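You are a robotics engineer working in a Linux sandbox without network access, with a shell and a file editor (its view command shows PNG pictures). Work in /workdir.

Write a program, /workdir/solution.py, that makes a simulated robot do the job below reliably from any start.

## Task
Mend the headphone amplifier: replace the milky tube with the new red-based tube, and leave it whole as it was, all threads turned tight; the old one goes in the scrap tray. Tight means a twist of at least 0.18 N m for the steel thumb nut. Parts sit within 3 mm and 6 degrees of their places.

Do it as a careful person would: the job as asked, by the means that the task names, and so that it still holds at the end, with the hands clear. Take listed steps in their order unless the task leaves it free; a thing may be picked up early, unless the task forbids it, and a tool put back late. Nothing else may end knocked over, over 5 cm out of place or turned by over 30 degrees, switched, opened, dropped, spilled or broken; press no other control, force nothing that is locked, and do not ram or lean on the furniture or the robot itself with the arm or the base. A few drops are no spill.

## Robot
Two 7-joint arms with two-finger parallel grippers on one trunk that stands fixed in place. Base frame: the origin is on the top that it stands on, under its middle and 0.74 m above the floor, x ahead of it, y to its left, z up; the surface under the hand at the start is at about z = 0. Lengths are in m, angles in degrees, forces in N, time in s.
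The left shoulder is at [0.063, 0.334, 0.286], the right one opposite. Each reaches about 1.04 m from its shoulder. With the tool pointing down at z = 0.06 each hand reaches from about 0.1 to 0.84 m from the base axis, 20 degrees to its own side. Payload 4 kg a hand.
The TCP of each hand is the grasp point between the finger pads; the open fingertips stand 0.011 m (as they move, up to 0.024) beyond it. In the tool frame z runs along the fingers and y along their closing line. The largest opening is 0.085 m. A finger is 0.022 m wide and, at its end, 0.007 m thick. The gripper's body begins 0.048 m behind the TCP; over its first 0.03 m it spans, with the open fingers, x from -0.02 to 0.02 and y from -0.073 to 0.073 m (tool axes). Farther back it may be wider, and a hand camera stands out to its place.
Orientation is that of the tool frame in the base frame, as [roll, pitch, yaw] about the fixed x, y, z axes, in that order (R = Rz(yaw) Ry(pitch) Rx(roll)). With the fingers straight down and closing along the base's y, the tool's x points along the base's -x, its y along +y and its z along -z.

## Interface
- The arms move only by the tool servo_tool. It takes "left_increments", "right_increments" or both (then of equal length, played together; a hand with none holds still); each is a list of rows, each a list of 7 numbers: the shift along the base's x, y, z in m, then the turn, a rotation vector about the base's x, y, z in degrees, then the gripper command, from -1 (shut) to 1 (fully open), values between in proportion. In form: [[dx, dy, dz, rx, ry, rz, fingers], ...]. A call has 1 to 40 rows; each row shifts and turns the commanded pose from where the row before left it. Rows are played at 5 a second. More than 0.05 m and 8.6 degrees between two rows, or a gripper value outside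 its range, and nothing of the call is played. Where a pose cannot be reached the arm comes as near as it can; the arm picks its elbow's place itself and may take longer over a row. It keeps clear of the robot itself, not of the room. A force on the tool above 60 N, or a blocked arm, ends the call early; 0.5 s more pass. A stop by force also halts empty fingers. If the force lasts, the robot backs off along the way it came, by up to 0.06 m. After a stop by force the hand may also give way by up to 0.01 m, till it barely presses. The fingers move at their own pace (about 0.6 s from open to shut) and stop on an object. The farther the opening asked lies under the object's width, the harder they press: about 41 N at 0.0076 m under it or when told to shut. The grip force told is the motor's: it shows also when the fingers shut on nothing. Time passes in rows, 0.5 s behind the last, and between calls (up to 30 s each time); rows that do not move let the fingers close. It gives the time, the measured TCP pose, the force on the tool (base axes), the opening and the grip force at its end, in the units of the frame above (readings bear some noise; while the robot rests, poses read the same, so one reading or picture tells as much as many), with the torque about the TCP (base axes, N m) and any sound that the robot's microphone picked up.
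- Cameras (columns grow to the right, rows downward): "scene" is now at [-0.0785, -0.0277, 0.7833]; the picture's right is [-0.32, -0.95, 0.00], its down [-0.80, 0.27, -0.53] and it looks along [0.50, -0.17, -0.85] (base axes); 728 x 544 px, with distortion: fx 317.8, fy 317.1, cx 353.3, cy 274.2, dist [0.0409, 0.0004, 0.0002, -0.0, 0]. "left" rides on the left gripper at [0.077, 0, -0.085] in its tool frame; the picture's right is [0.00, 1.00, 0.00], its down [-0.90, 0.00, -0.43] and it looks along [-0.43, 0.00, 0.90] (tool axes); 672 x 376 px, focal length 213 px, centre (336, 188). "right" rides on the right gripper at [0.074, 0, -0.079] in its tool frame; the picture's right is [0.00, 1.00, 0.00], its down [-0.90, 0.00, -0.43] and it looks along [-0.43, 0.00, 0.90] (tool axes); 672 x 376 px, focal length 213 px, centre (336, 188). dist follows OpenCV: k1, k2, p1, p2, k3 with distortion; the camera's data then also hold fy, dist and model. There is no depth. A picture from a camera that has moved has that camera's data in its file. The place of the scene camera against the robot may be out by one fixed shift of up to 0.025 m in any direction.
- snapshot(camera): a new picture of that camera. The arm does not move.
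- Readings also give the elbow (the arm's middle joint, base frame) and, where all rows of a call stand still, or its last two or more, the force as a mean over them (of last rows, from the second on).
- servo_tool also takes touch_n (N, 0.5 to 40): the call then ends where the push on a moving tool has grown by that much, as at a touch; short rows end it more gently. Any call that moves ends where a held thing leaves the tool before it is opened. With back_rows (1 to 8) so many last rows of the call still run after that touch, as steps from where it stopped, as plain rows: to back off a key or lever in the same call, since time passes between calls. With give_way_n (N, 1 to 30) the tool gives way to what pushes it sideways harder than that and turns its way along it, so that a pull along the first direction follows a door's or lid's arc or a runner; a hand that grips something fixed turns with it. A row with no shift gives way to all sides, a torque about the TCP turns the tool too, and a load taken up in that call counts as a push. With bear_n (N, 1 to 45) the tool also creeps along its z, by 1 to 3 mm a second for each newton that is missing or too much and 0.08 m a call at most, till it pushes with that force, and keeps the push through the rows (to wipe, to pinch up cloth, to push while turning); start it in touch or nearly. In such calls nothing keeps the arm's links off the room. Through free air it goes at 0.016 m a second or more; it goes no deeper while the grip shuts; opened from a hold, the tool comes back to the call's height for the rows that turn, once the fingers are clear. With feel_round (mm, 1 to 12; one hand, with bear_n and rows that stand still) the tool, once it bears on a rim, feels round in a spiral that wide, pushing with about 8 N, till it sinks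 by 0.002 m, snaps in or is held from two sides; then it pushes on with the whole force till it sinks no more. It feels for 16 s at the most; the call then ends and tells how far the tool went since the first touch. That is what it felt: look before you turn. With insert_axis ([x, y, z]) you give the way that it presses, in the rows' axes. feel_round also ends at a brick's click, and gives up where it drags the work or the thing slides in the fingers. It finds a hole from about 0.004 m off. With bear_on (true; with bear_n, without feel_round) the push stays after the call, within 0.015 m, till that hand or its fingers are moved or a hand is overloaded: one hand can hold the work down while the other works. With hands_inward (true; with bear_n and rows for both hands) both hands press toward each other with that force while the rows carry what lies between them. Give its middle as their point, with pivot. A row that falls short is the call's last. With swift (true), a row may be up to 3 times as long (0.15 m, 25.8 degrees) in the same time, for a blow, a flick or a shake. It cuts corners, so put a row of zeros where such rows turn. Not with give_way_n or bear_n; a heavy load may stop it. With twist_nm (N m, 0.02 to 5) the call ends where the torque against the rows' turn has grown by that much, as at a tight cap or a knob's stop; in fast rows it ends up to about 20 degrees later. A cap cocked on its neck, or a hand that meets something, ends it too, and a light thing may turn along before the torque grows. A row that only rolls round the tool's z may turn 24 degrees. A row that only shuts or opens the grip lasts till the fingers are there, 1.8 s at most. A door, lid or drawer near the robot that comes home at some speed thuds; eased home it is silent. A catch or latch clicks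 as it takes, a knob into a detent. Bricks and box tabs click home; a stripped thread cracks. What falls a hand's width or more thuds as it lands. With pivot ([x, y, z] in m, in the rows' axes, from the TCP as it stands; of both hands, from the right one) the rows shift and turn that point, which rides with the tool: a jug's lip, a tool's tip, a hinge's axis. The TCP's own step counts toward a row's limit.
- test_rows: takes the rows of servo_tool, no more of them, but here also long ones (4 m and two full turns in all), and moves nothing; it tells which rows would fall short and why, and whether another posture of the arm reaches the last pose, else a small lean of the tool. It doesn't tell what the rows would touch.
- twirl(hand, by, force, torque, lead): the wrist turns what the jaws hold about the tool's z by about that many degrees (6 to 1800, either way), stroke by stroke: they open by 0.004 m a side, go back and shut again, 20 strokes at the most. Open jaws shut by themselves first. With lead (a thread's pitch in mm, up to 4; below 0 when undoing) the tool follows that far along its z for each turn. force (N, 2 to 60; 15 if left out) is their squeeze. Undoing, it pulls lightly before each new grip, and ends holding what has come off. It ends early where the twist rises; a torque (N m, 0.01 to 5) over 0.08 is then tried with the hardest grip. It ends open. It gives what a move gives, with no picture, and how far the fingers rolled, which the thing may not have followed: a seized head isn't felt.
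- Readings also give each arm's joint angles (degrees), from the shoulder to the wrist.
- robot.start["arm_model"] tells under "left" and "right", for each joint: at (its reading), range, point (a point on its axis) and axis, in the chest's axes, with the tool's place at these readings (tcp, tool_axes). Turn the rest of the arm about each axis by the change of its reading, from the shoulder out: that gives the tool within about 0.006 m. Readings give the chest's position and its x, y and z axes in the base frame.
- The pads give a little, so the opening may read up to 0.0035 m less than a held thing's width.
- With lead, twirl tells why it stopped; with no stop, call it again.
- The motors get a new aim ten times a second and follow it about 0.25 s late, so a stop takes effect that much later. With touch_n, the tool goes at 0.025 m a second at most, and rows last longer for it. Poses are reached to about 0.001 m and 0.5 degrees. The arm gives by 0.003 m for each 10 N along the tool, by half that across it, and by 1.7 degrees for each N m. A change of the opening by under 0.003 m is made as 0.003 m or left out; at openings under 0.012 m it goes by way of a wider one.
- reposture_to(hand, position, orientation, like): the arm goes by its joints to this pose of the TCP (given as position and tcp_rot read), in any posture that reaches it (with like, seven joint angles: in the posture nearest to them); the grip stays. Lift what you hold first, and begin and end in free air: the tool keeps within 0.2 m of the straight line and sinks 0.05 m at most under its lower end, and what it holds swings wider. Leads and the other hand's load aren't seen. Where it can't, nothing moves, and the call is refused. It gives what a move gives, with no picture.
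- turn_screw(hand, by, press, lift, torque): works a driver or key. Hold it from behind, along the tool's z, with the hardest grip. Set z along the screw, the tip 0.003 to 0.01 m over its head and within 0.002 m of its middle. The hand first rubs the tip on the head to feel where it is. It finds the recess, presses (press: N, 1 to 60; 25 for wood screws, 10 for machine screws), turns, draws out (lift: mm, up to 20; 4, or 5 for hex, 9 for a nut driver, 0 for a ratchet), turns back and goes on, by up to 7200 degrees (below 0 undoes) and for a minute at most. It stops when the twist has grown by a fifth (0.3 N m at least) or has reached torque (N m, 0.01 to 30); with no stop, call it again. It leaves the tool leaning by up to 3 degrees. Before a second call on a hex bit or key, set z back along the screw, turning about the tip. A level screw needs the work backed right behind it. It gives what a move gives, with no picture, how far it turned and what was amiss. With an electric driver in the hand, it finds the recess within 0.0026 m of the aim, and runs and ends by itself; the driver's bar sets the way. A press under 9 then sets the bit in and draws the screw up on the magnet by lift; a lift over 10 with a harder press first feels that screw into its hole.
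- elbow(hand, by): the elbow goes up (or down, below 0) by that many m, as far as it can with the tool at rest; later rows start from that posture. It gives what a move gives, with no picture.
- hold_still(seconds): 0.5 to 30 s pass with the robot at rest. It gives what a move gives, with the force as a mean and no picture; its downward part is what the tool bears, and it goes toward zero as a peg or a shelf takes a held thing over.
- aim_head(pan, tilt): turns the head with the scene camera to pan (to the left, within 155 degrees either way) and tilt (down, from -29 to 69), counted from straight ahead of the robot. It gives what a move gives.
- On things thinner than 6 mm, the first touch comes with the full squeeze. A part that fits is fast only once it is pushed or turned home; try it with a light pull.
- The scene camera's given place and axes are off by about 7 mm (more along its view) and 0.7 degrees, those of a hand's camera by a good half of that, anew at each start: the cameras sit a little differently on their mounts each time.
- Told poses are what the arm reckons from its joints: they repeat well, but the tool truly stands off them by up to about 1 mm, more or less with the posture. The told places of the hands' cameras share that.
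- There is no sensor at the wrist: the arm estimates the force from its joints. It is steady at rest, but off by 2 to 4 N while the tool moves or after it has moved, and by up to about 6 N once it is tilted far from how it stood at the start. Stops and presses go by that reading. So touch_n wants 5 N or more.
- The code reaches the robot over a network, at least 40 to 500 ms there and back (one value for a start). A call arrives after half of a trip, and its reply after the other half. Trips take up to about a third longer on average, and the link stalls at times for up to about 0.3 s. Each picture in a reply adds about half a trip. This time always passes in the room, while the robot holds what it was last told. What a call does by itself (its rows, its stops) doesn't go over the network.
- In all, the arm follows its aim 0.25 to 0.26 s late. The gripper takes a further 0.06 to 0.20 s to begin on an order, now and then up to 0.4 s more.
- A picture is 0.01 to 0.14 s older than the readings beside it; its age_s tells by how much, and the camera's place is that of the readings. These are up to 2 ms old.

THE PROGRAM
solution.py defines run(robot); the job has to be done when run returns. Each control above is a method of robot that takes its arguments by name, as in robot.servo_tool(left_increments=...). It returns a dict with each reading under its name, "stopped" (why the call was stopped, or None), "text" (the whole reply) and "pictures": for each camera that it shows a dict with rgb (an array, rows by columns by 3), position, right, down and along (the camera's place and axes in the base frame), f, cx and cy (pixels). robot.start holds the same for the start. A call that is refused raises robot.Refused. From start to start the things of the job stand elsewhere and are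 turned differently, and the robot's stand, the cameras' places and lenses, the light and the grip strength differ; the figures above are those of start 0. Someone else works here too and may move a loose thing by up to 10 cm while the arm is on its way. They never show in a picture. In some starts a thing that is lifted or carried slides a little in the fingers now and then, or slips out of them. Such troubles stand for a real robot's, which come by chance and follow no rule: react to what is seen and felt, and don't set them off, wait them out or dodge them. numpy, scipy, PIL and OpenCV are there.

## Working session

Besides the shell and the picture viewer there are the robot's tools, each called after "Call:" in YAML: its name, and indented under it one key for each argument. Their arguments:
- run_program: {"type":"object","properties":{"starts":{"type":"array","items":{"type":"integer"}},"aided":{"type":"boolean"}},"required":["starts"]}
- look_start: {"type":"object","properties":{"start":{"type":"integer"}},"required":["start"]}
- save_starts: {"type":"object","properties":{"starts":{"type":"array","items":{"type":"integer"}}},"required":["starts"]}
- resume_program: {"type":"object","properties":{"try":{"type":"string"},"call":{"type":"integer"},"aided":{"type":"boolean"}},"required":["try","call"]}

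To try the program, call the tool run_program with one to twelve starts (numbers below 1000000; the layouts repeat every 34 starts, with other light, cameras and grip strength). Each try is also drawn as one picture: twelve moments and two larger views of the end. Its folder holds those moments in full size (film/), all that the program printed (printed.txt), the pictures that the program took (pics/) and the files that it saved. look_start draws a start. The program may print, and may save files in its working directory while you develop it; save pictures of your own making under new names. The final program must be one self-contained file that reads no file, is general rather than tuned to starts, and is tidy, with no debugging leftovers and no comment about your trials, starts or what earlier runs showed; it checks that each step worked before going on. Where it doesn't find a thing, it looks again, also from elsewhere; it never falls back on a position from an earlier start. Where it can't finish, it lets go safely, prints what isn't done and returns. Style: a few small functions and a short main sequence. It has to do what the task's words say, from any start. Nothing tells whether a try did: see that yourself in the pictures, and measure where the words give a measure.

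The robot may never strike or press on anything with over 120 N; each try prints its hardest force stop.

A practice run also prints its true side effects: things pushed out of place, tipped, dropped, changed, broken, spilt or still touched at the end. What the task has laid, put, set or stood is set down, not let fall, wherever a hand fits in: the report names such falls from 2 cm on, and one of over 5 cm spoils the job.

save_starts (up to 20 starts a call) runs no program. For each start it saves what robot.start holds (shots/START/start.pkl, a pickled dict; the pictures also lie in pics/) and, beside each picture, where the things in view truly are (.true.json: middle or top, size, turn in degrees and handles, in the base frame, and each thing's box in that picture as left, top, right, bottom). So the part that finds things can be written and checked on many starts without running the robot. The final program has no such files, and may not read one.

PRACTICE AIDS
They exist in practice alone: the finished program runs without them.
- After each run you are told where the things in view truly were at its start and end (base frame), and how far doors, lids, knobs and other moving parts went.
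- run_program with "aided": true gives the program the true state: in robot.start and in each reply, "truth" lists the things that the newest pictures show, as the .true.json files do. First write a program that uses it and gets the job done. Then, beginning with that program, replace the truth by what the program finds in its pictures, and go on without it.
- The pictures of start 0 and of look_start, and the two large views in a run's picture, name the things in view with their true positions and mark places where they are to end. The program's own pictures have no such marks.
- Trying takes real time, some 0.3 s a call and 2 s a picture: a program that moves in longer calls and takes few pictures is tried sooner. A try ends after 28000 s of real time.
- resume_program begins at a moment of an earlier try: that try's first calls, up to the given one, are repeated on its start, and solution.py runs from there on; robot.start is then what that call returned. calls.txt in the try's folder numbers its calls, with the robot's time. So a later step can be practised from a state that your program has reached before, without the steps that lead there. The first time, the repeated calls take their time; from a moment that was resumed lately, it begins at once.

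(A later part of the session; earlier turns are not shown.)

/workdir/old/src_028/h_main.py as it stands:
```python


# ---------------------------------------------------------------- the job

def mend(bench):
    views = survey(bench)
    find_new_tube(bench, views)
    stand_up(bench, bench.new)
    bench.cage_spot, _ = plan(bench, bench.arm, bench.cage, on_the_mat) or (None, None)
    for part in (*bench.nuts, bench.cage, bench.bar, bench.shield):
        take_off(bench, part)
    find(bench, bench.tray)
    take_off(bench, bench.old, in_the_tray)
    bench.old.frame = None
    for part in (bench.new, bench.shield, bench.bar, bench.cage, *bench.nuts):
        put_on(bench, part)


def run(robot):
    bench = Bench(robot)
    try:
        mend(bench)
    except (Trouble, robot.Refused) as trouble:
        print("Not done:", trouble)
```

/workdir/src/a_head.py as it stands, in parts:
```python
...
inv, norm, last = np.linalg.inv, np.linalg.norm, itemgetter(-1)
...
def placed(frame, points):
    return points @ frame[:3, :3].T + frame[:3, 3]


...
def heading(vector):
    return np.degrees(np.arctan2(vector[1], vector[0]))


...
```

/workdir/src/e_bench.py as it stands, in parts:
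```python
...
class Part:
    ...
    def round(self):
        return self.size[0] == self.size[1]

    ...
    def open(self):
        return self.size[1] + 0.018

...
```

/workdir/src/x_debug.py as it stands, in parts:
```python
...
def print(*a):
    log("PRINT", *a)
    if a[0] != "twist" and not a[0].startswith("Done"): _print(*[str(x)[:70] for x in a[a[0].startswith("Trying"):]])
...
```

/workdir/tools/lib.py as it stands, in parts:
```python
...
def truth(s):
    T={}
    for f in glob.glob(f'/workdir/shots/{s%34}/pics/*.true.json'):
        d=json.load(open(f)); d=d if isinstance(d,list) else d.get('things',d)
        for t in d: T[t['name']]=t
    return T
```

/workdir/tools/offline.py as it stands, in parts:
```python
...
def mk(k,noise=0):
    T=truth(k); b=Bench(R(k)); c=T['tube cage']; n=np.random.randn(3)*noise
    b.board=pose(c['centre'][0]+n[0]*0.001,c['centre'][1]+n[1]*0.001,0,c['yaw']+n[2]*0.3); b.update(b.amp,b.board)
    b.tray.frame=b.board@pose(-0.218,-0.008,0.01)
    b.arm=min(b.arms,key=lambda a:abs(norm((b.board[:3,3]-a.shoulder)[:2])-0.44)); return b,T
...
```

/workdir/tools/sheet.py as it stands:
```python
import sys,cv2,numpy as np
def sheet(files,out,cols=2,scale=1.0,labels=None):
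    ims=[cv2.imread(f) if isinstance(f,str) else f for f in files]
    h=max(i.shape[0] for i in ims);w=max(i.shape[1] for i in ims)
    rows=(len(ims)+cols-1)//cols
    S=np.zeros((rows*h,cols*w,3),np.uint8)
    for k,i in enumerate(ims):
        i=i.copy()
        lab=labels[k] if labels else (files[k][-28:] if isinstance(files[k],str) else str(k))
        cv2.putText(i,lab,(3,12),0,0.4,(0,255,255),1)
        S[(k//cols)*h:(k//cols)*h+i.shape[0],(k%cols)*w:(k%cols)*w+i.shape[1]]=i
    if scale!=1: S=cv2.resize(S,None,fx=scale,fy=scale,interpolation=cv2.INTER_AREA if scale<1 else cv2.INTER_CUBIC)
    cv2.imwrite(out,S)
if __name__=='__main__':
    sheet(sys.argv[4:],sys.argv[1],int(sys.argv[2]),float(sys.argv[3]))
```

```bash
cd /workdir; cat src/g_handling.py src/h_main.py src/x_debug.py
```

```text
# ---------------------------------------------------------------- where things go

def on_the_mat(bench, part):
    return ([spot @ turn for turn in part.turns] for spot in bench.free_spots(part))


def in_its_seat(bench, part):
    return [bench.amp.frame @ part.seat], [bench.amp.frame @ part.seat @ turn for turn in part.turns]


def in_the_tray(bench, part):
    """Frames in which the tube leans far over, with its pins on the tray's floor."""
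    for tilt, yaw in product((90, 75, 60, 52, 45, 35), (0, 30, -30, 60, -60, 90)):
        yield [bench.tray.frame @ pose(z=0.018, yaw=yaw + half) @ pose(x=-0.022, pitch=tilt) @ pose(z=-0.009) @ turn
               for half in (0, 180) for turn in part.turns[:4]]


def laid_on_the_mat(bench, part):
    """Lying frames from which the working arm can stand the tube up with ease."""
    hold = pose(z=0.046, pitch=-50) @ downward(z=0.02)
    for spot in bench.free_spots(Part("room", [], (0.08, 0.08, 0.03))):
        frames = [pose(*spot[:2, 3], BOARD_TOP + 0.014, yaw, 90) @ pose(z=-0.0355) for yaw in range(0, 360, 15)]
        yield [frame for frame in frames if bench.arm.strain(frame @ hold, hover(frame @ hold)) < 0.75
               and bench.fits(bench.arm, frame @ hold, part.open + 0.01, part)]


def hover(tcp):
    return raised(tcp, np.clip(0.22 - tcp[2, 3], 0.04, 0.09))


def holds(bench, arm, part):
    """The poses of the TCP, in the part's frame, in which the arm can take it."""
    if part.upright:
        families = [[turn @ downward(z=part.grip + more) for more in (0, 0.001)] for turn in part.turns]
    else:
        families = [[pose(yaw=spin) @ pose(z=0.046, pitch=-lean) @ downward(z=back, yaw=yaw) for back in np.arange(0.014, 0.0211, 0.001)]
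                    for spin, lean, yaw in product((0, 10, -10, 20, -20), (50, 58, 42, 90, 75, 105, 120, 135), (0, 180))]
    for family in families:
        yield from islice((hold for hold in family
                           if all(bench.fits(arm, part.frame @ hold, opening, part) for opening in (part.open, part.size[1]))), 1)


def plan(bench, arm, part, goals, most=0.98):
    """A goal to which the arm can bring the part with at most this strain, and the hold for that; None if there is none.

    The goals come in groups, the best group first. Within a group, little strain and level fingers count.
    """
    start = arm.tcp if arm is bench.busy else bench.ready(arm)
    ways = [(arm.hold, [start])] if arm.load else [
        (hold, bench.route(arm, start, part.frame @ hold)) for hold in holds(bench, arm, part)
        if arm.strain(part.frame @ hold, hover(part.frame @ hold)) < most]
    ways = [(hold, there) for hold, there in ways if there]
    refused = 0
    for group in goals(bench, part) if ways else []:
        options = [(max(arm.strain(goal @ hold, hover(goal @ hold), there[-1]), 0.4),
                    abs(there[-1][2, 1]) + abs((goal @ hold)[2, 1]), goal, hold, there)
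                   for goal in group for hold, there in ways if bench.fits(arm, goal @ hold, part.open, part)]
        for strain, _, goal, hold, there in sorted(options, key=lambda option: option[0] + option[1]):
            back = (strain < most and refused < 30 and bench.route(arm, hover(goal @ hold), bench.ready(arm))
                    and bench.route(arm, there[-1], goal @ hold, part, hold))
            if back:
                bench.use(arm)
                if arm.can_follow(there + back):
                    return goal, hold
                refused += 1
    return None


def choices(bench, part, goals):
    """Arms, goals and strains to try, the best first. A part that lies, or is out of reach, goes by way of the mat."""
    arms, strains = (bench.arm, bench.helper), (0.85, 0.97)
    if part.upright:
        return [(arm, aim, most) for aim, arm, most in product((goals, on_the_mat), arms, strains)
                if arm is bench.arm or aim is not in_its_seat]
    aims = goals if goals is in_the_tray else on_the_mat, laid_on_the_mat
    return [(arm, aim, most) for most, aim, arm in product(strains, aims, arms)]


# ---------------------------------------------------------------- taking and setting down

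PECKS = [pose(x / 1000, y / 1000) for x, y in ((0, 0), (0, 0), (1.5, 0), (-1.5, 0), (0, 1.5), (0, -1.5), (3, 0), (-3, 0),
                                              (1.5, 1.5), (-1.5, 1.5), (-1.5, -1.5), (1.5, -1.5), (0, 3), (0, -3))]


def take(bench, arm, part, hold):
    """Comes down on the part with open fingers, looking on the way, and grips it."""
    arm.opening, planned = part.open, part.frame
    bench.travel(arm, hover(part.frame @ hold))
    for _ in range(2):
        seen = locate(bench, arm, part)
        shift, turn = step_between(planned, part.frame)
        if not seen or norm(shift) > 0.008 or norm(turn) > 12:
            raise Trouble(f"the {part.name} is not where it was")
        arm.settle(raised(part.frame @ hold, 0.04))
    if arm.move(part.frame @ hold, 0.005, touch_n=8):
        raise Trouble(f"the fingers met something on their way to the {part.name}")
    arm.settle(part.frame @ hold)
    if abs(arm.grip(part.shut) - part.size[1]) > 0.0045:
        arm.grip(part.open)
        raise Trouble(f"the fingers missed the {part.name}")
    arm.load, arm.hold = part, inv(part.frame) @ arm.tcp


def let_go(bench, arm, frame):
    """Leaves the load at this frame and lifts the hand clear of it."""
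    part, arm.load = arm.load, None
    bench.update(part, frame)
    arm.grip(part.open)
    arm.move(hover(arm.tcp), 0.02)


def check_hold(arm, view, hold, sag=0.002):
    """Corrects the hold by what the picture shows of the load, which may have slid down in the fingers."""
    part, found = arm.load, []
    for slide in np.arange(0, min(part.size[2], 0.027), 0.005) if sag else [0]:
        frame, _, support = fit([view], part.shapes, raised(arm.tcp @ inv(hold), -slide), (0.002, 0.002, sag, 0, 0, 0 if part.round else 1))
        found.append((frame, support - 0.12 * (slide > 0)))
    frame, support = max(found, key=last)
    if support > SEEN:
        arm.hold = inv(frame) @ arm.tcp
    part.frame = arm.carried


def set_down(bench, arm, goal):
    """Lowers the load until it touches, and lets go if that is at the right height."""
    part, hold = arm.load, arm.hold
    bench.travel(arm, hover(goal @ hold))
    for allowed in (0.006, 0.012):
        touched = arm.move(raised(goal @ hold, -0.012), 0.004, touch_n=6)
        if arm.height(goal) > allowed:
            check_hold(arm, arm.look(), hold)
        if touched and arm.height(goal) < allowed:
            return let_go(bench, arm, raised(arm.carried, -arm.height(goal)))
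    bench.clutter.append((goal, part.size))
    raise Trouble(f"the {part.name} does not come to rest where it should")


def line_up(bench, arm, seat, height, hold, radius=0):
    """Looks at the load and at the amplifier, and brings the load to this height over a frame in the amplifier's."""
    view = arm.look()
    check_hold(arm, view, hold)
    frame, support = standing(bench, view, bench.amp, radius)
    if support > SEEN:
        bench.update(bench.amp, frame)
    arm.settle(raised(bench.amp.frame @ seat @ arm.hold, height))


def put_in(bench, arm, goal):
    """Lowers the load into its seat; where it catches, lifts it and tries again a little to the side."""
    part, seat, hold = arm.load, inv(bench.amp.frame) @ goal, arm.hold
    bench.travel(arm, raised(goal @ hold, 0.195 - goal[2, 3]))
    line_up(bench, arm, seat, 0.175 - goal[2, 3], hold, 0.13)
    if arm.move(raised(bench.amp.frame @ seat @ arm.hold, part.entry + 0.008), 0.004, touch_n=6):
        arm.move(raised(arm.tcp, 0.008))
    for peck in PECKS:
        line_up(bench, arm, seat @ peck, arm.height(goal), hold)
        arm.move(raised(bench.amp.frame @ seat @ peck @ arm.hold, -0.015), 0.003, touch_n=22 if part is bench.new else 7)
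        if arm.height(goal) < 0.0045:
            part.seated = True
            return let_go(bench, arm, goal)
        arm.move(raised(arm.tcp, 0.01))
    raise Trouble(f"the {part.name} does not go into its place")


# ---------------------------------------------------------------- the thumb nuts

PITCH, THREAD, TIGHT = 0.001, 0.0062, 0.18


def over_post(bench, arm, nut, height, yaw):
    point = raised(bench.amp.frame @ nut.seat, nut.grip + height)[:3, 3]
    return downward(*point, arm.facing(point) + yaw)


def stroke(bench, arm, nut, height, start, end, **options):
    """Grips the nut anew and turns it; start and end are the hand's yaws from the middle of its range."""
    target, arm.load = over_post(bench, arm, nut, height, start), None
    arm.roll(start - wrapped(heading(arm.tcp[:3, 0]) - arm.facing(target[:3, 3])), opening=nut.open)
    arm.settle(target)
    arm.load, arm.hold = nut, downward(z=nut.grip)
    return arm.roll(end - start, (end - start) / 360 * PITCH, nut.shut, **options)


def comes_free(arm):
    """Pulls lightly and tells whether the hand could follow."""
    before = arm.tcp
    arm.move(raised(before, 0.0045 + max(arm.reading("ft_force")[2], 0) / 2000))
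    return arm.tcp[2, 3] - before[2, 3] > 0.0025


def unscrew(bench, arm, nut):
    for count in range(24):
        stroke(bench, arm, nut, min(count * PITCH / 2, THREAD), -90, 90)
        if count >= 10 and comes_free(arm):
            return
    raise Trouble(f"the {nut.name} does not come off")


def start_thread(bench, arm, goal):
    """Sets the nut on its post and turns it, until a light pull shows that it has caught."""
    nut, hold = arm.load, arm.hold
    start = over_post(bench, arm, nut, 0.028, 115)
    seat = inv(bench.amp.frame) @ start @ inv(hold)
    seat[:3, 3] = nut.seat[:3, 3]
    bench.travel(arm, start)
    for peck in PECKS:
        line_up(bench, arm, seat @ peck, 0.016, hold, 0.13)
        arm.move(raised(arm.tcp, -0.02), 0.002, touch_n=6)
        arm.roll(-230, -0.001)
        if not comes_free(arm):
            nut.seated = True
            return let_go(bench, arm, goal)
        arm.move(raised(arm.tcp, 0.008))
        arm.roll(230)
    raise Trouble(f"the {nut.name} does not catch its thread")


def twists(arm):
    """Turns on in small steps with the hardest grip, and returns the torques met on the way, the highest last."""
    torques = []
    for _ in range(8):
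        arm.roll(-6, opening=0.0)
        torques.append(arm.reading("ft_torque")[2])
    return sorted(torques)


def tighten(bench, nut):
    """Runs the nut down until, twice in a row, it takes clearly more twist than asked. Tells whether it came to that."""
    arm, free, firm = bench.arm, [], 0
    for count in range(1, 20):
        stiff = stroke(bench, arm, nut, max(THREAD - count * PITCH / 2, 0), 100, -80, twist_nm=0.25)
        if count <= 2:
            free += twists(arm)
        elif stiff or count > 10:
            firm = firm + 1 if np.mean(twists(arm)[-2:]) - np.mean(free) > TIGHT + 0.03 else 0
        if firm == 2:
            break
    let_go(bench, arm, nut.frame)
    return firm == 2


# ---------------------------------------------------------------- the job

def bring(bench, part, goals):
    """Takes the part and brings it to one of the goals, or to a better place to start from."""
    plans = ((arm, aim, plan(bench, arm, part, aim, most)) for arm, aim, most in choices(bench, part, goals))
    arm, aim, found = next(filter(last, plans), (None, None, None))
    if found is None:
        raise Trouble(f"there is no way to move the {part.name}")
    goal, hold = found
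    take(bench, arm, part, hold)
    if aim is in_its_seat:
        check_hold(arm, arm.look(), arm.hold, 0)
    elif part.seated and part in bench.nuts:
        unscrew(bench, arm, part)
    part.seated = False
    arm.move(raised(arm.tcp, 0.025), 0.004)
    if aim is not in_its_seat:
        set_down(bench, arm, goal)
    else:
        (start_thread if part in bench.nuts else put_in)(bench, arm, goal)


def unload(bench):
    """Leaves what the hand holds in its seat, or else sets it down on the mat or right below."""
    arm = bench.busy
    if arm is None or arm.load is None:
        return
    if arm.load.seated:
        return let_go(bench, arm, arm.load.frame)
    found = plan(bench, arm, arm.load, on_the_mat)
    if found:
        return set_down(bench, arm, found[0])
    arm.move(raised(arm.tcp, -arm.carried[2, 3]), 0.005, touch_n=8)
    let_go(bench, arm, arm.carried)


def arrived(bench, part, goals):
    """Looks for the part, and tells whether it is at one of the goals."""
    for thing in [bench.tray] * (goals is in_the_tray) + [part]:
        if not locate(bench, bench.busy, thing):
            find(bench, thing)
    if goals is in_its_seat or part.seated:
        return part.seated and goals is in_its_seat
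    points = part.balls(part.frame)[:, :3]
    if goals is in_the_tray:
        return (abs(placed(inv(bench.tray.frame), points.mean(0))[:2]) < [0.052, 0.038]).all()
    return part.upright and not (abs(placed(inv(bench.amp.frame), points)[:, :2]) < [0.11, 0.045]).all(1).any()


def transfer(bench, part, goals):
    """Brings the part to one of the goals, and starts over after a mishap."""
    for attempt in range(10):
        try:
            unload(bench)
            if attempt and arrived(bench, part, goals):
                return
            bring(bench, part, goals)
        except (Trouble, bench.robot.Refused) as trouble:
            print("Trying again:", trouble)
    raise Trouble(f"the {part.name} could not be put {goals.__name__.replace('_', ' ')}")


def mend(bench):
    find_new_tube(bench, survey(bench))
    transfer(bench, bench.new, on_the_mat)
    bench.cage_spot, _ = plan(bench, bench.arm, bench.cage, on_the_mat) or (None, None)
    for part in (*bench.nuts, bench.cage, bench.bar, bench.shield):
        transfer(bench, part, on_the_mat)
    find(bench, bench.tray)
    transfer(bench, bench.old, in_the_tray)
    for part in (bench.new, bench.shield, bench.bar, bench.cage):
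        transfer(bench, part, in_its_seat)
    loose = []
    for nut in bench.nuts:
        transfer(bench, nut, in_its_seat)
        if not tighten(bench, nut):
            loose.append(f"the {nut.name} does not get tight")
    if loose:
        raise Trouble(" and ".join(loose))
    print("Done: the new tube is in, both thumb nuts are tight and the milky tube lies in the scrap tray.")


def run(robot):
    bench = Bench(robot)
    try:
        mend(bench)
    except (Trouble, robot.Refused) as trouble:
        print("Not done:", trouble)
    with suppress(Trouble, robot.Refused):
        unload(bench)
    with suppress(Trouble, robot.Refused):
        bench.use(None)


# ================================================================ development hooks
import time as _time, traceback as _tb, pickle as _pickle, warnings as _w, copy as _copy, os as _os
_w.simplefilter("ignore")
np.set_printoptions(precision=4, suppress=True, linewidth=200)
_LOG = open("log.txt", "w")
_S = {"n": 0, "t": 0, "truth": [], "bench": None, "pic": 0, "looks": [], "steps": [], "step": 0, "depth": 0}
_RESUME = None
def log(*a):
    _print(f"[{_S['t']:.0f}]", *a, file=_LOG, flush=True)
_STD = ('time_s', 'left_', 'right_', 'chest', 'head pan', 'left joints', 'right joints', 'truth', 'every row')
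def _state(b):
    if b is None: return None
    things = [b.amp] + b.parts
    return dict(board=b.board, cage_spot=b.cage_spot, clutter=list(b.clutter), arm=b.arm and b.arm.side, busy=b.busy and b.busy.side,
                parts={p.name: (p.frame, p.seated) for p in things},
                arms={a.side: dict(mount=a.mount, opening=a.opening, load=a.load and a.load.name, hold=a.hold,
                                   reply={k: v for k, v in a.reply.items() if k.startswith(("left_", "right_"))}) for a in b.arms})
def _restore(b, s):
    by = {p.name: p for p in [b.amp] + b.parts}; arms = {a.side: a for a in b.arms}
    b.board, b.cage_spot, b.arm, b.busy = s["board"], s["cage_spot"], arms.get(s["arm"]), arms.get(s["busy"])
    b.clutter = s.get("clutter", [])
    for n, (f, seated) in s["parts"].items(): by[n].frame, by[n].seated = f, seated
    for side, d in s["arms"].items():
        a = arms[side]; a.mount, a.opening, a.load, a.hold, a.reply = d["mount"], d["opening"], by.get(d["load"]), d["hold"], d["reply"]
class _Proxy:
    def __init__(s, r): s._r = r; s.start = r.start; s.Refused = r.Refused
    def __getattr__(s, name):
        def call(**k):
            r = getattr(s._r, name)(**k); _S["n"] += 1; _S["t"] = r.get("time_s", _S["t"])
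            if name == "snapshot":
                _S["truth"] = r.get("truth", []); _S["pic"] += 1
                _S["looks"].append(dict(camera=k["camera"], t=_S["t"], truth=_S["truth"], state=_state(_S["bench"]), where=[f.name for f in _tb.extract_stack() if f.name not in ("g", "call", "look")][-3:]))
            b = _S["bench"]; arm = b and b.busy
            if arm and arm.load and arm.hold is not None and f"{arm.side}_position" in r:
                c = placed(pose(*r[f"{arm.side}_position"], *r[f"{arm.side}_tcp_rot"][::-1]) @ inv(arm.hold), np.array([0, 0, arm.load.size[2] / 2]))
                ts = [t for t in r.get("truth", []) if t["name"] == _NAMES[arm.load.name] and "centre" in t]
                if ts:
                    t = min(ts, key=lambda t: norm(t["centre"] - c)); d = (t["centre"] - c) * 1000
                    if norm(d - _S.get("d", 0)) > 3 and _S.get("dn", 0) < 400:
                        _S["d"], _S["dn"] = d, _S.get("dn", 0) + 1; log("   slide", name, arm.load.name, d.round(), "tilt", t["tilt"], "z", round(c[2], 3))
            else: _S["d"] = 0
            extra = [l[:160] for l in r["text"].split("\n") if not l.startswith(_STD) and name != "snapshot" and "asked" not in l]
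            if extra and (name, extra[0][:70]) != _S.get("said") and name != "elbow":
                _S["said"] = name, extra[0][:70]
                h = "left" if "left_increments" in k or k.get("hand") == "left" else "right"
                log("   !", name, extra, r.get(h + "_position"), r.get(h + "_ft_force"), r.get(h + "_grip_width"))
            return r
        return call
_NAMES = {"amplifier": "headphone amplifier", "scrap tray": "scrap tray", "cage": "tube cage", "retainer bar": "retainer bar", "shield": "tube shield",
          "milky tube": "milky tube", "new tube": "red-based tube", "left thumb nut": "steel thumb nut", "right thumb nut": "steel thumb nut"}
def _sh(f): return None if f is None else " ".join(f"{v:.1f}" for v in f[:3, 3] * 1000) + " / " + " ".join(f"{v:.0f}" for v in Rotation.from_matrix(f[:3, :3]).as_euler("xyz", degrees=True))
def _loc(f): return None if f is None else _sh(inv(_S["bench"].board) @ f)
def _err(part, frame):
    c = placed(frame, np.array([0, 0.032, 0.0845] if part.name == "amplifier" else [0, 0, part.size[2] / 2]))
    ts = [t for t in _S["truth"] if t["name"] == _NAMES[part.name] and "centre" in t]
    if not ts: return ""
    t = min(ts, key=lambda t: norm(t["centre"] - c))
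    return f"err {((c - t['centre']) * 1000).round(1)}" + ("" if part.round else f" yaw {wrapped(heading(frame[:3, 0]) - t['yaw']):.1f}") + (f" tilt {t['tilt']}" if t["tilt"] else "")
def _wrap(name, before=None, after=None):
    if name not in globals(): return
    f = globals()[name]
    def g(*a, **k):
        if _RESUME and _S["step"] < _RESUME[0]: return None
        if before: before(*a, **k)
        t = _time.process_time(); r = f(*a, **k)
        if after: after(r, _time.process_time() - t, *a, **k)
        return r
    globals()[name] = g
def _cpu(dt): return f"cpu {dt:.1f}" if dt > 1 else ""
def _fit_after(r, dt, views, shapes, frame, *a, **k):
    b = _S["bench"]
    if len(views) > 1: log("survey", _sh(r[0]), _sh(r[1]), round(r[2], 2))
_wrap("fit", after=_fit_after)
_wrap("check_hold", after=lambda r, dt, arm, *a: log(f"     #{_S['pic']} held", arm.load.name, "d", _sh(inv(arm.hold)), _err(arm.load, arm.carried), "w", arm.reading("grip_width")))
_wrap("standing", after=lambda r, dt, b, v, part, *a: log(f"     #{_S['pic']} standing", part.name, f"sup {r[1]:.2f}", _loc(r[0]), _err(part, r[0]), _cpu(dt)))
_wrap("refit_tube", after=lambda r, dt, b, v, t, f: r[1] > 0.2 and log(f"     #{_S['pic']} tube", f"{r[1]:.2f}", _loc(r[0]), _err(t, r[0])))
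_wrap("plan", after=lambda r, dt, b, arm, part, goals, most=0: log("  plan", arm.side, part.name, goals.__name__, most, None if r is None else _loc(r[0]) + " hold " + _sh(r[1]), _cpu(dt)))
_wrap("take", after=lambda r, dt, b, arm, part, hold: log("  took", arm.reading("grip_width"), arm.reading("finger_force"), "q", arm.reading("joint angles").round(), "F", arm.reading("ft_force")))
_wrap("let_go", before=lambda b, arm, frame: log("  let go", arm.load.name, _loc(arm.tcp @ inv(arm.hold)), "F", arm.reading("ft_force"), "w", arm.reading("grip_width")))
_wrap("twists", after=lambda r, dt, arm: log("   twist", f"mean {np.mean(r):.2f} top {np.mean(r[-2:]):.2f}"))
_wrap("comes_free", after=lambda r, dt, arm: log("   free?", r, round(arm.tcp[2, 3], 4), arm.reading("ft_force")))
_move = Arm.move
def _logged_move(arm, target, step=0.04, **k):
    start = arm.tcp; r = _move(arm, target, step, **k)
    if k and arm.load: log("   push", r, "from", _sh(inv(_S["bench"].amp.frame) @ start @ inv(arm.hold)), "to", _sh(inv(_S["bench"].amp.frame) @ arm.tcp @ inv(arm.hold)), "F", arm.reading("ft_force"))
    return r
Arm.move = _logged_move
def _step(name):
    if name not in globals(): return
    f = globals()[name]
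    def g(bench, *a, **k):
        if _S["depth"]: return f(bench, *a, **k)
        _S["step"] += 1
        if _RESUME:
            if _S["step"] < _RESUME[0]: return []
            if _S["step"] == _RESUME[0]: _restore(bench, _pickle.loads(_RESUME[1]))
        _S["steps"].append((_S["step"], _S["t"], _state(bench), _S["n"]))
        log("STEP", _S["step"], name, *[p.name for p in a if isinstance(p, Part)]); _S["depth"] = 1
        try: return f(bench, *a, **k)
        finally: _S["depth"] = 0
    globals()[name] = g
for _n in ("survey", "find_new_tube", "stand_up", "tighten", "find", "transfer", "inspect"): _step(_n)
_print = print
def print(*a):
    log("PRINT", *a)
    if a[0] != "twist" and not a[0].startswith("Done"): _print(*[str(x)[:70] for x in a[a[0].startswith("Trying"):]])
_Bench = Bench
def Bench(robot):
    _S["bench"] = _Bench(robot); return _S["bench"]
_run = run
def run(robot):
    try:
        _run(_Proxy(robot))
    except Exception:
        log(_tb.format_exc()); _print(_tb.format_exc()[-200:])
    _S["steps"].append((99, _S["t"], _state(_S["bench"])))
    _pickle.dump({k: _S[k] for k in ("looks", "steps")}, open("state.pkl", "wb"))
    _print("end", _S["step"], "cpu", round(_time.process_time()))
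```

```bash
cd /workdir; cat tools/dry.py tools/offline.py tools/looks.py tools/resume.py tools/sum.sh tools/lg.sh tools/ed.py tools/build.sh; ls runs | tail -12; nproc; free -g
```

```text
exec(open('/workdir/tools/offline.py').read())
import warnings; warnings.simplefilter('ignore')
def loc(b,f): return str(show(inv(b.board)@f)[[0,1]].round().astype(int).tolist()).replace(' ','')
def first(b,part,goals):
    for a,g,most in choices(b,part,goals):
        f=plan(b,a,part,g,most)
        if f: return a,g,f
    return None,None,None
def go(b,part,goals):
    out=''
    for _ in range(4):
        a,g,f=first(b,part,goals)
        if not f: return out+'FAIL'
        out+=('' if a is b.arm else 'H')+{on_the_mat:'m',laid_on_the_mat:'l',in_the_tray:'t%d:'%round(np.degrees(np.arccos(f[0][2,2]))),in_its_seat:'s'}[g]+'%d'%(100*a.strain(part.frame@f[1],f[0]@f[1]))
        part.frame=f[0]; part.seated=g is in_its_seat
        if g is goals: return out+(loc(b,f[0]) if g is on_the_mat else '')
    return out+'LOOP'
def dry(k,h,full):
    b,T=mk(k,1); t=tube_truth(k) or dict(centre=[0.121,-0.508,0.014])
    b.new.frame=resting(b,placed(pose(*t['centre'],h),np.array([-0.017,0,0])),h)
    out=[go(b,b.new,on_the_mat)]
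    if not full: return out
    b.cage_spot=plan(b,b.arm,b.cage,on_the_mat)[0]
    return out+[go(b,*x) for x in [(p,on_the_mat) for p in (*b.nuts,b.cage,b.bar,b.shield)]+[(b.old,in_the_tray)]+[(p,in_its_seat) for p in (b.new,b.shield,b.bar,b.cage,*b.nuts)]]
if __name__=='__main__':
  for k in map(int,sys.argv[1:]):
    for h in (20,):
        t0=time.time(); print(k,h,*dry(k,h,True),round(time.time()-t0),'s',flush=True)
exec(open('/workdir/tools/lib.py').read())
import pickle
class R:
    def __init__(s,k): s.start=pickle.load(open(f'/workdir/shots/{k}/start.pkl','rb'))
Arm.can_follow=lambda s,c: True
Bench.use=lambda s,a: None
def tube_truth(k):
    t=truth(k).get('red-based tube')
    return t
def mk(k,noise=0):
    T=truth(k); b=Bench(R(k)); c=T['tube cage']; n=np.random.randn(3)*noise
    b.board=pose(c['centre'][0]+n[0]*0.001,c['centre'][1]+n[1]*0.001,0,c['yaw']+n[2]*0.3); b.update(b.amp,b.board)
    b.tray.frame=b.board@pose(-0.218,-0.008,0.01)
    b.arm=min(b.arms,key=lambda a:abs(norm((b.board[:3,3]-a.shoulder)[:2])-0.44)); return b,T
def draw_map(b,extra=[]):
    im=np.full((420,760,3),255,np.uint8); f=lambda p:(placed(inv(b.board),p)[:,:2]*[1000,-1000]+[380,280]).astype(np.int32)
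    for fr,s in b.solids()+extra:
        cv2.polylines(im,[cv2.convexHull(f(placed(fr,block(*s[:2],0,s[2]))))],True,(0,0,0) if s[2]>0.011 else (200,0,0))
    return im
exec(open('/workdir/tools/offline.py').read())
import warnings; warnings.simplefilter('ignore')
_src=open('/workdir/src/x_debug.py').read()
exec(_src[_src.index('def _restore'):_src.index('class _Proxy')]); exec(_src[_src.index('_NAMES ='):_src.index('def _sh(')])
class Look: pass
_start=R(0)
def looks(run):
    d=f'/workdir/runs/{run}'; S=pickle.load(open(d+'/state.pkl','rb'))
    files=[f for f in sorted(glob.glob(d+'/pics/*.png'),key=lambda f:int(f.split('/')[-1].split('_')[0])) if not f.split('/')[-1].startswith('000_')]
    snaps=[l.split()[0] for l in open(d+'/calls.txt') if 'snapshot' in l]
    byn={int(f.split('/')[-1].split('_')[0]):f for f in files}
    out=[]
    for i,(l,f) in enumerate(zip(S['looks'],files)):
        L=Look(); L.n=i+1; L.run=run; L.f=f; L.__dict__.update(l); out.append(L)
    if len(files)!=len(S['looks']): print('!!',run,len(files),len(S['looks']))
    return out
def setup(L):
    b=Bench(_start); _restore(b,L.state); d=loadpic(L.f)
    if L.camera=='scene': v=View(d); arm=None
    else:
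        arm=b.arms[L.camera=='right']; v=View(d,arm.mount)
        for c in fingers(arm.reading('grip_width')): v.hidden|=v.hull(placed(arm.tcp,c))
    v.raw=d['rgb']; return b,arm,v
def tr(L,name,near=None):
    ts=[t for t in L.truth if t['name']==_NAMES.get(name,name) and 'centre' in t]
    if not ts: return None
    return min(ts,key=lambda t:norm(t['centre']-near)) if near is not None else ts[0]
def label(im,t):
    cv2.putText(im,t,(3,14),0,0.5,(0,255,255),1); return im
def grid(ims,cols,out='/tmp/o.png'):
    ims=list(ims)+[0*ims[0]]*(-len(ims)%cols); cv2.imwrite(out,np.vstack([np.hstack(ims[i:i+cols]) for i in range(0,len(ims),cols)]))
def state(run,step=99):
    S=pickle.load(open(f'/workdir/runs/{run}/state.pkl','rb')); s=[x for x in S['steps'] if x[0]==step][0][2]
    b=Bench(_start); _restore(b,s); return b
def why(b,arm,tcp,opening=0.05,*ign):
    balls=hand_balls(opening); balls[:,:3]=placed(tcp,balls[:,:3]); j=arm.joints(tcp)
    return f"{show(inv(b.board)@tcp).round()} gap {gap(balls,b.solids(*ign))*1000:.1f} low {(balls[:,2]-balls[:,3]).min()*1000:.0f} q {j.round()}"
import sys,pickle,subprocess
run,step=sys.argv[1],int(sys.argv[2])
S=pickle.load(open(f'/workdir/runs/{run}/state.pkl','rb')); s=[x for x in S['steps'] if x[0]==step][0]
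subprocess.run('/workdir/tools/build.sh')
t=open('/workdir/solution.py').read().replace('_RESUME = None',f'_RESUME = ({int(sys.argv[3]) if len(sys.argv)>3 else step}, {pickle.dumps(s[2])!r})')
open('/workdir/solution.py','w').write(t)
calls=[l.split() for l in open(f'/workdir/runs/{run}/calls.txt')]
print('call',[c for c in calls if float(c[1])<=s[1]+0.051][-1], s[1], s[3:])
#!/bin/sh
# notable events per try
for d in /workdir/runs/$1_start*; do echo "== $(basename $d)"; grep -h "PRINT\| ! \|slide \|Error\|twist" $d/log.txt | grep -v "heard: pop'\]\|heard: snap'\]\|test_rows" | sed 's/  */ /g; s/PRINT //; s/Trying again://; s/; the commanded pose is now the measured one//; s/twist mean /t/; s/ top /,/' | cut -c1-${2:-130} | awk '/^\[[0-9]*\] t-?0/{printf "%s ",$2; next} {print}' | head -${3:-14}; echo; done
#!/bin/sh
# usage: lg.sh run [from-step] ; compact log
awk -v s="${2:-0}" '/ STEP /{n=$3} n>=s' /workdir/runs/$1/log.txt | sed 's/  */ /g; s/(1 is at the shoulder)//; s/None None None//' | cut -c1-${3:-170}
import os; os.chdir('/workdir')
def sub(f,a,b):
    f='src/'+f; s=open(f).read(); assert s.count(a)==1,(f,a,s.count(a)); open(f,'w').write(s.replace(a,b))
def between(f,a,b,new):
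    f='src/'+f; s=open(f).read(); assert s.count(a)==1,(f,a,s.count(a)); i=s.index(a); j=s.index(b,i+1) if b else len(s); open(f,'w').write(s[:i]+new+s[j:])
#!/bin/sh
cd /workdir
if [ "$1" = final ]; then cat src/[a-h]_*.py > solution.py; else cat src/[a-h]_*.py src/x_debug.py > solution.py; fi
python3 -m pyflakes solution.py 2>/dev/null; python3 -m py_compile solution.py; rm -rf __pycache__; wc -l solution.py
030_start5
031_start5
032_start5
033_start3
034_start10
034_start11
034_start14
034_start15
034_start17
034_start6
034_start7
034_start9
2
               total        used        free      shared  buff/cache   available
Mem:               3           0           3           0           0           3
Swap:              0           0           0
```

```bash
cd /workdir; tools/lg.sh 034_start6 2 220 | head -60; echo; tools/lg.sh 034_start9 2 200 | head -30
```

```text
[46] STEP 2 find_new_tube
[46] #7 tube 0.59 137.1 -31.0 24.5 / -180 89 180 err [-1.3 -0.3 -0.2] tilt 92
[53] #8 tube 0.59 136.2 -32.1 24.6 / -178 89 -175 err [-0.1 0.6 -0.1] tilt 92
[53] #8 tube 0.21 158.9 -40.2 10.0 / 0 0 90 err [-10.2 13.3 21.5] tilt 92
[53] STEP 3 transfer new tube
[53] plan left new tube on_the_mat 0.85 None cpu 2.0
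[53] plan right new tube on_the_mat 0.85 None cpu 1.1
[53] ! test_rows ['left hand would fall short: row 3, 4, 5, 6, 7 (row 3: the arm would meet the other arm; short by 0.001 m and 4.0 degrees; another posture of the arm reaches the'] 
[53] plan left new tube laid_on_the_mat 0.85 None cpu 8.3
[53] plan right new tube laid_on_the_mat 0.85 None 
[53] plan left new tube on_the_mat 0.97 None cpu 1.8
[53] plan right new tube on_the_mat 0.97 None 
[53] plan left new tube laid_on_the_mat 0.97 None cpu 7.1
[53] plan right new tube laid_on_the_mat 0.97 None 
[53] PRINT Trying again: there is no way to move the new tube
[53] #9 tube 0.60 136.2 -31.5 24.5 / -178 89 -177 err [-0.6 0.5 -0.2] tilt 92
[53] #9 tube 0.59 136.3 -32.2 24.6 / -179 89 -175 err [-0. 0.5 -0.1] tilt 92
[53] #9 tube 0.22 158.9 -40.2 10.0 / 0 0 90 err [-10.2 13.3 21.5] tilt 92
[53] plan left new tube on_the_mat 0.85 None cpu 1.6
[53] plan right new tube on_the_mat 0.85 None 
[53] plan left new tube laid_on_the_mat 0.85 None cpu 6.1
[53] plan right new tube laid_on_the_mat 0.85 None 
[53] plan left new tube on_the_mat 0.97 None cpu 1.4
[53] plan right new tube on_the_mat 0.97 None 
[53] plan left new tube laid_on_the_mat 0.97 None cpu 6.3
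[53] plan right new tube laid_on_the_mat 0.97 None 
[53] PRINT Trying again: there is no way to move the new tube
[53] #10 tube 0.60 136.3 -31.3 24.5 / -180 89 -179 err [-0.7 0.5 -0.2] tilt 92
[53] #10 tube 0.54 137.0 -34.0 24.6 / -178 89 -170 err [ 1. 0.1 -0.1] tilt 92
[53] #10 tube 0.21 158.9 -40.2 10.0 / 0 0 90 err [-10.2 13.3 21.5] tilt 92
[53] plan left new tube on_the_mat 0.85 None cpu 1.5
[53] plan right new tube on_the_mat 0.85 None 
[53] plan left new tube laid_on_the_mat 0.85 None cpu 7.8
[53] plan right new tube laid_on_the_mat 0.85 None 
[53] plan left new tube on_the_mat 0.97 None cpu 1.5
[53] plan right new tube on_the_mat 0.97 None 
[53] plan left new tube laid_on_the_mat 0.97 None cpu 8.0
[53] plan right new tube laid_on_the_mat 0.97 None 
[53] PRINT Trying again: there is no way to move the new tube
[53] #11 tube 0.61 136.2 -31.3 24.6 / -180 89 -179 err [-0.7 0.5 -0.2] tilt 92
[53] #11 tube 0.58 136.2 -31.9 24.6 / -178 89 -175 err [-0.1 0.6 -0.1] tilt 92
[53] plan left new tube on_the_mat 0.85 None cpu 1.7
[53] plan right new tube on_the_mat 0.85 None 
[53] plan left new tube laid_on_the_mat 0.85 None cpu 7.4
[53] plan right new tube laid_on_the_mat 0.85 None 
[53] plan left new tube on_the_mat 0.97 None cpu 1.3
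[53] plan right new tube on_the_mat 0.97 None 
[53] plan left new tube laid_on_the_mat 0.97 None cpu 8.8
[53] plan right new tube laid_on_the_mat 0.97 None 
[53] PRINT Trying again: there is no way to move the new tube
[53] #12 tube 0.60 136.2 -31.2 24.6 / -180 89 -179 err [-0.7 0.5 -0.2] tilt 92
[53] #12 tube 0.59 136.2 -32.2 24.6 / -179 89 -175 err [-0. 0.6 -0.1] tilt 92
[53] #12 tube 0.22 158.9 -40.2 10.0 / 0 0 90 err [-10.1 13.2 21.5] tilt 92
[53] plan left new tube on_the_mat 0.85 None cpu 1.7
[53] plan right new tube on_the_mat 0.85 None 
[53] plan left new tube laid_on_the_mat 0.85 None cpu 8.2
[53] plan right new tube laid_on_the_mat 0.85 None 
[53] plan left new tube on_the_mat 0.97 None cpu 1.8
[53] plan right new tube on_the_mat 0.97 None cpu 1.0
[53] plan left new tube laid_on_the_mat 0.97 None cpu 8.0

[51] STEP 2 find_new_tube
[51] #7 tube 0.57 127.7 -31.2 31.4 / -180 75 120 err [ 0.2 -2.1 1.3] tilt 108
[51] #7 tube 0.23 147.1 -61.4 0.0 / 0 0 90 err [-0.2 -4.5 14.5] tilt 108
[58] #8 tube 0.57 127.6 -31.0 31.2 / -179 75 120 err [-0.1 -1.2 1. ] tilt 108
[58] #8 tube 0.56 127.5 -31.2 31.3 / -179 75 120 err [-0. -1.5 1.2] tilt 108
[58] #8 tube 0.23 141.2 -60.3 0.0 / 0 0 90 err [ 0.9 1.4 14.5] tilt 108
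[58] STEP 3 transfer new tube
[58] plan left new tube on_the_mat 0.85 None 
[58] plan right new tube on_the_mat 0.85 None 
[58] plan left new tube laid_on_the_mat 0.85 None 
[58] plan right new tube laid_on_the_mat 0.85 None 
[58] plan left new tube on_the_mat 0.97 None 
[58] plan right new tube on_the_mat 0.97 None 
[58] plan left new tube laid_on_the_mat 0.97 None 
[58] plan right new tube laid_on_the_mat 0.97 None 
[58] PRINT Trying again: there is no way to move the new tube
[58] #9 tube 0.54 127.9 -30.9 31.1 / -179 75 118 err [-0.2 -1.1 1. ] tilt 108
[58] #9 tube 0.51 127.3 -31.3 31.4 / -179 75 120 err [ 0. -1.5 1.3] tilt 108
[58] plan left new tube on_the_mat 0.85 None 
[58] plan right new tube on_the_mat 0.85 None 
[58] plan left new tube laid_on_the_mat 0.85 None 
[58] plan right new tube laid_on_the_mat 0.85 None 
[58] plan left new tube on_the_mat 0.97 None 
[58] plan right new tube on_the_mat 0.97 None 
[58] plan left new tube laid_on_the_mat 0.97 None 
[58] plan right new tube laid_on_the_mat 0.97 None 
[58] PRINT Trying again: there is no way to move the new tube
[58] #10 tube 0.55 127.9 -30.7 31.1 / -179 75 117 err [-0.1 -0.8 1. ] tilt 108
[58] #10 tube 0.51 127.4 -31.3 31.3 / -179 75 120 err [-0. -1.6 1.2] tilt 108
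[58] #10 tube 0.23 141.3 -60.2 0.0 / 0 0 90 err [ 1. 1.3 14.5] tilt 108
```

```bash
cd /workdir; cat tools/lib.py; ls runs/034_start6 runs/034_start6/film; ls runs/034_start6/pics | head -20; grep -m3 "would fall short" runs/034_start6/log.txt | cut -c1-400; python3 - <<'E'
exec(open('tools/offline.py').read())
for k in range(34):
    T=truth(k); b,_=mk(k); t=T.get('red-based tube')
    if t: print(k, b.arm.side, (b.board[:2,3]*1000).round(), round(heading(b.board[:3,0])), 'tube', (placed(inv(b.board),np.array(t['centre']))*1000).round(), {a:t[a] for a in t if a not in('name','centre','box','size','top')})
    else: print(k,'none')
E
```

```text
import json,glob,sys,time,re
import numpy as np,cv2
np.set_printoptions(precision=4,suppress=True,linewidth=200)
for _f in sorted(glob.glob('/workdir/src/[a-h]_*.py')): exec(compile(open(_f).read(),_f,'exec'))
sys.path.insert(0,'/workdir/tools')
from sheet import sheet
CAM=np.eye(4); CAM[:3,:3]=Rotation.from_matrix(np.array([[0,1,0],[-0.903,0,-0.43],[-0.43,0,0.903]]).T).as_matrix(); CAM[:3,3]=0.0755,0,-0.082
def loadpic(f):
    d=json.load(open(f[:-4]+'.json')); d['rgb']=cv2.imread(f)[:,:,::-1].copy(); return d
def load(f,mount=np.eye(4),opening=0.085,cam=None):
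    d=loadpic(f); v=View(d,mount); v.raw=d['rgb']; v.f=f
    if 'scene' not in f:
        c=CAM.copy()
        if cam is not None: c[:3,3]=cam
        v.tcp=v.told@inv(c)
        for b in fingers(opening): v.hidden|=v.hull(placed(v.tcp,b))
    return v
def draw(v,items,k=2,reach=1.5,crop=None):
    im=cv2.resize(np.ascontiguousarray(v.raw[:,:,::-1]),None,fx=k,fy=k,interpolation=cv2.INTER_CUBIC)
    for shapes,fr in items:
        P,N,U,C=edges(v,shapes,fr,reach); px=v.pixels(placed(fr,P))
        for p,u,c in zip(px,U,C[:,0]):
            good=c/(1+np.linalg.norm(p-u)**4)
            cv2.circle(im,tuple(((p+.5)*k*16-8).astype(int).tolist()),12,(0,255,0) if good>.5 else (255,0,255),-1,cv2.LINE_AA,4)
    if crop is not None:
        c=(v.pixels(crop[0][None])[0]*k).astype(int); r=crop[1]*k
        im=cv2.copyMakeBorder(im,r,r,r,r,0); c=np.clip(c,0,np.array(im.shape[1::-1])-2*r); im=im[c[1]:c[1]+2*r,c[0]:c[0]+2*r]
    return im
def show(fr): return np.r_[fr[:3,3]*1000,Rotation.from_matrix(fr[:3,:3]).as_euler('xyz',degrees=True)].round(2)
def truth(s):
    T={}
    for f in glob.glob(f'/workdir/shots/{s%34}/pics/*.true.json'):
        d=json.load(open(f)); d=d if isinstance(d,list) else d.get('things',d)
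        for t in d: T[t['name']]=t
    return T
runs/034_start6:
calls.txt
film
film.png
log.txt
pics
printed.txt
solution.py
state.pkl

runs/034_start6/film:
00_0s.png
01_30s.png
02_50s.png
03_82s.png
04_100s.png
05_128s.png
06_151s.png
07_194s.png
08_232s.png
09_292s.png
10_345s.png
11_423s.png
000_left.json
000_left.png
000_right.json
000_right.png
000_scene.json
000_scene.png
005_left.json
005_left.png
006_right.json
006_right.png
008_scene.json
008_scene.png
012_left.json
012_left.png
015_left.json
015_left.png
018_left.json
018_left.png
020_left.json
020_left.png
[53]    ! test_rows ['left hand would fall short: row 3, 4, 5, 6, 7 (row 3: the arm would meet the other arm; short by 0.001 m and 4.0 degrees; another posture of the arm reaches the'] None None None
0 right [ 366. -129.] 135 tube [ 175. -103.   14.] {'yaw': -23.0, 'tilt': 92, 'foot_top_z': [-0.004, 0.032]}
1 left [ 183. -100.] -90 tube [202.  14.  24.] {'yaw': 46.0, 'tilt': 92, 'foot_top_z': [0.004, 0.044]}
2 right [233. 250.] -90 tube [251. -94.  14.] {'yaw': -43.0, 'tilt': 92, 'foot_top_z': [-0.006, 0.034]}
3 left [ 183. -100.] -90 tube [ 17. -96.  14.] {'yaw': 140.0, 'tilt': 92, 'foot_top_z': [-0.004, 0.032]}
4 right [ 366. -129.] 135 tube [ 159. -103.   14.] {'yaw': 32.0, 'tilt': 92, 'foot_top_z': [-0.003, 0.031]}
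5 none
6 left [ 183. -100.] -90 tube [172. -30.  24.] {'yaw': -12.0, 'tilt': 92, 'foot_top_z': [0.006, 0.042]}
7 right [ 366. -129.] 135 tube [ 159. -101.   14.] {'yaw': -40.0, 'tilt': 92, 'foot_top_z': [-0.004, 0.032]}
8 right [ 366. -129.] 135 tube [174. -81.  18.] {'yaw': -2.0, 'tilt': 102, 'foot_top_z': [-0.005, 0.042]}
9 left [ 183. -100.] -90 tube [143. -61.  21.] {'yaw': 140.0, 'tilt': 108, 'foot_top_z': [-0.009, 0.051]}
10 right [233. 250.] -90 tube [ 323. -159.   14.] {'yaw': -141.0, 'tilt': 92, 'foot_top_z': [-0.008, 0.036]}
11 left [ 183. -100.] -90 tube [270.  33.  24.] {'yaw': -70.0, 'tilt': 92, 'foot_top_z': [0.006, 0.042]}
12 left [ 183. -100.] -90 tube [201.   8.  24.] {'yaw': -2.0, 'tilt': 92, 'foot_top_z': [0.008, 0.04]}
13 right [ 366. -129.] 135 tube [221. -99.  14.] {'yaw': -97.0, 'tilt': 92, 'foot_top_z': [-0.004, 0.032]}
14 left [ 183. -100.] -90 tube [ 126. -111.   14.] {'yaw': -111.0, 'tilt': 92, 'foot_top_z': [-0.006, 0.034]}
15 right [233. 250.] -90 tube [209. -28.  24.] {'yaw': 134.0, 'tilt': 92, 'foot_top_z': [0.003, 0.045]}
16 left [ 183. -100.] -90 tube [198. -14.  24.] {'yaw': 6.0, 'tilt': 92, 'foot_top_z': [0.008, 0.04]}
17 left [ 183. -100.] -90 tube [  67. -141.   14.] {'yaw': -23.0, 'tilt': 92, 'foot_top_z': [-0.002, 0.031]}
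18 left [ 183. -100.] -90 tube [388. -54.  14.] {'yaw': -117.0, 'tilt': 92, 'foot_top_z': [-0.005, 0.033]}
19 right [ 366. -129.] 135 tube [184. -95.  14.] {'yaw': 12.0, 'tilt': 92, 'foot_top_z': [-0.007, 0.035]}
20 right [ 366. -129.] 135 tube [207. -29.  24.] {'yaw': 144.0, 'tilt': 92, 'foot_top_z': [0.006, 0.042]}
21 right [233. 250.] -90 tube [233. -93.  14.] {'yaw': 91.0, 'tilt': 92, 'foot_top_z': [-0.004, 0.032]}
22 left [ 183. -100.] -90 tube [  86. -102.   14.] {'yaw': 83.0, 'tilt': 92, 'foot_top_z': [-0.004, 0.032]}
23 left [ 183. -100.] -90 tube [163.  51.  24.] {'yaw': 13.0, 'tilt': 92, 'foot_top_z': [0.008, 0.04]}
24 left [ 183. -100.] -90 tube [148. -42.  24.] {'yaw': -157.0, 'tilt': 92, 'foot_top_z': [0.006, 0.042]}
25 right [ 366. -129.] 135 tube [170. -90.  14.] {'yaw': -173.0, 'tilt': 92, 'foot_top_z': [-0.004, 0.032]}
26 left [ 183. -100.] -90 tube [359. -10.  14.] {'yaw': 95.0, 'tilt': 92, 'foot_top_z': [-0.006, 0.035]}
27 left [ 183. -100.] -90 tube [102. -91.  14.] {'yaw': -178.0, 'tilt': 92, 'foot_top_z': [-0.007, 0.035]}
28 right [ 366. -129.] 135 tube [232. -92.  14.] {'yaw': 51.0, 'tilt': 92, 'foot_top_z': [-0.004, 0.032]}
29 left [ 183. -100.] -90 tube [ 119. -103.   14.] {'yaw': -118.0, 'tilt': 92, 'foot_top_z': [-0.006, 0.034]}
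30 left [ 183. -100.] -90 tube [138. -99.  14.] {'yaw': 25.0, 'tilt': 92, 'foot_top_z': [-0.004, 0.032]}
31 left [ 183. -100.] -90 tube [149.   8.  24.] {'yaw': 62.0, 'tilt': 92, 'foot_top_z': [0.006, 0.042]}
32 left [ 183. -100.] -90 tube [148.  24.  24.] {'yaw': 170.0, 'tilt': 92, 'foot_top_z': [0.006, 0.042]}
33 left [ 183. -100.] -90 tube [266.  37.  24.] {'yaw': 174.0, 'tilt': 93, 'foot_top_z': [0.006, 0.042]}
```

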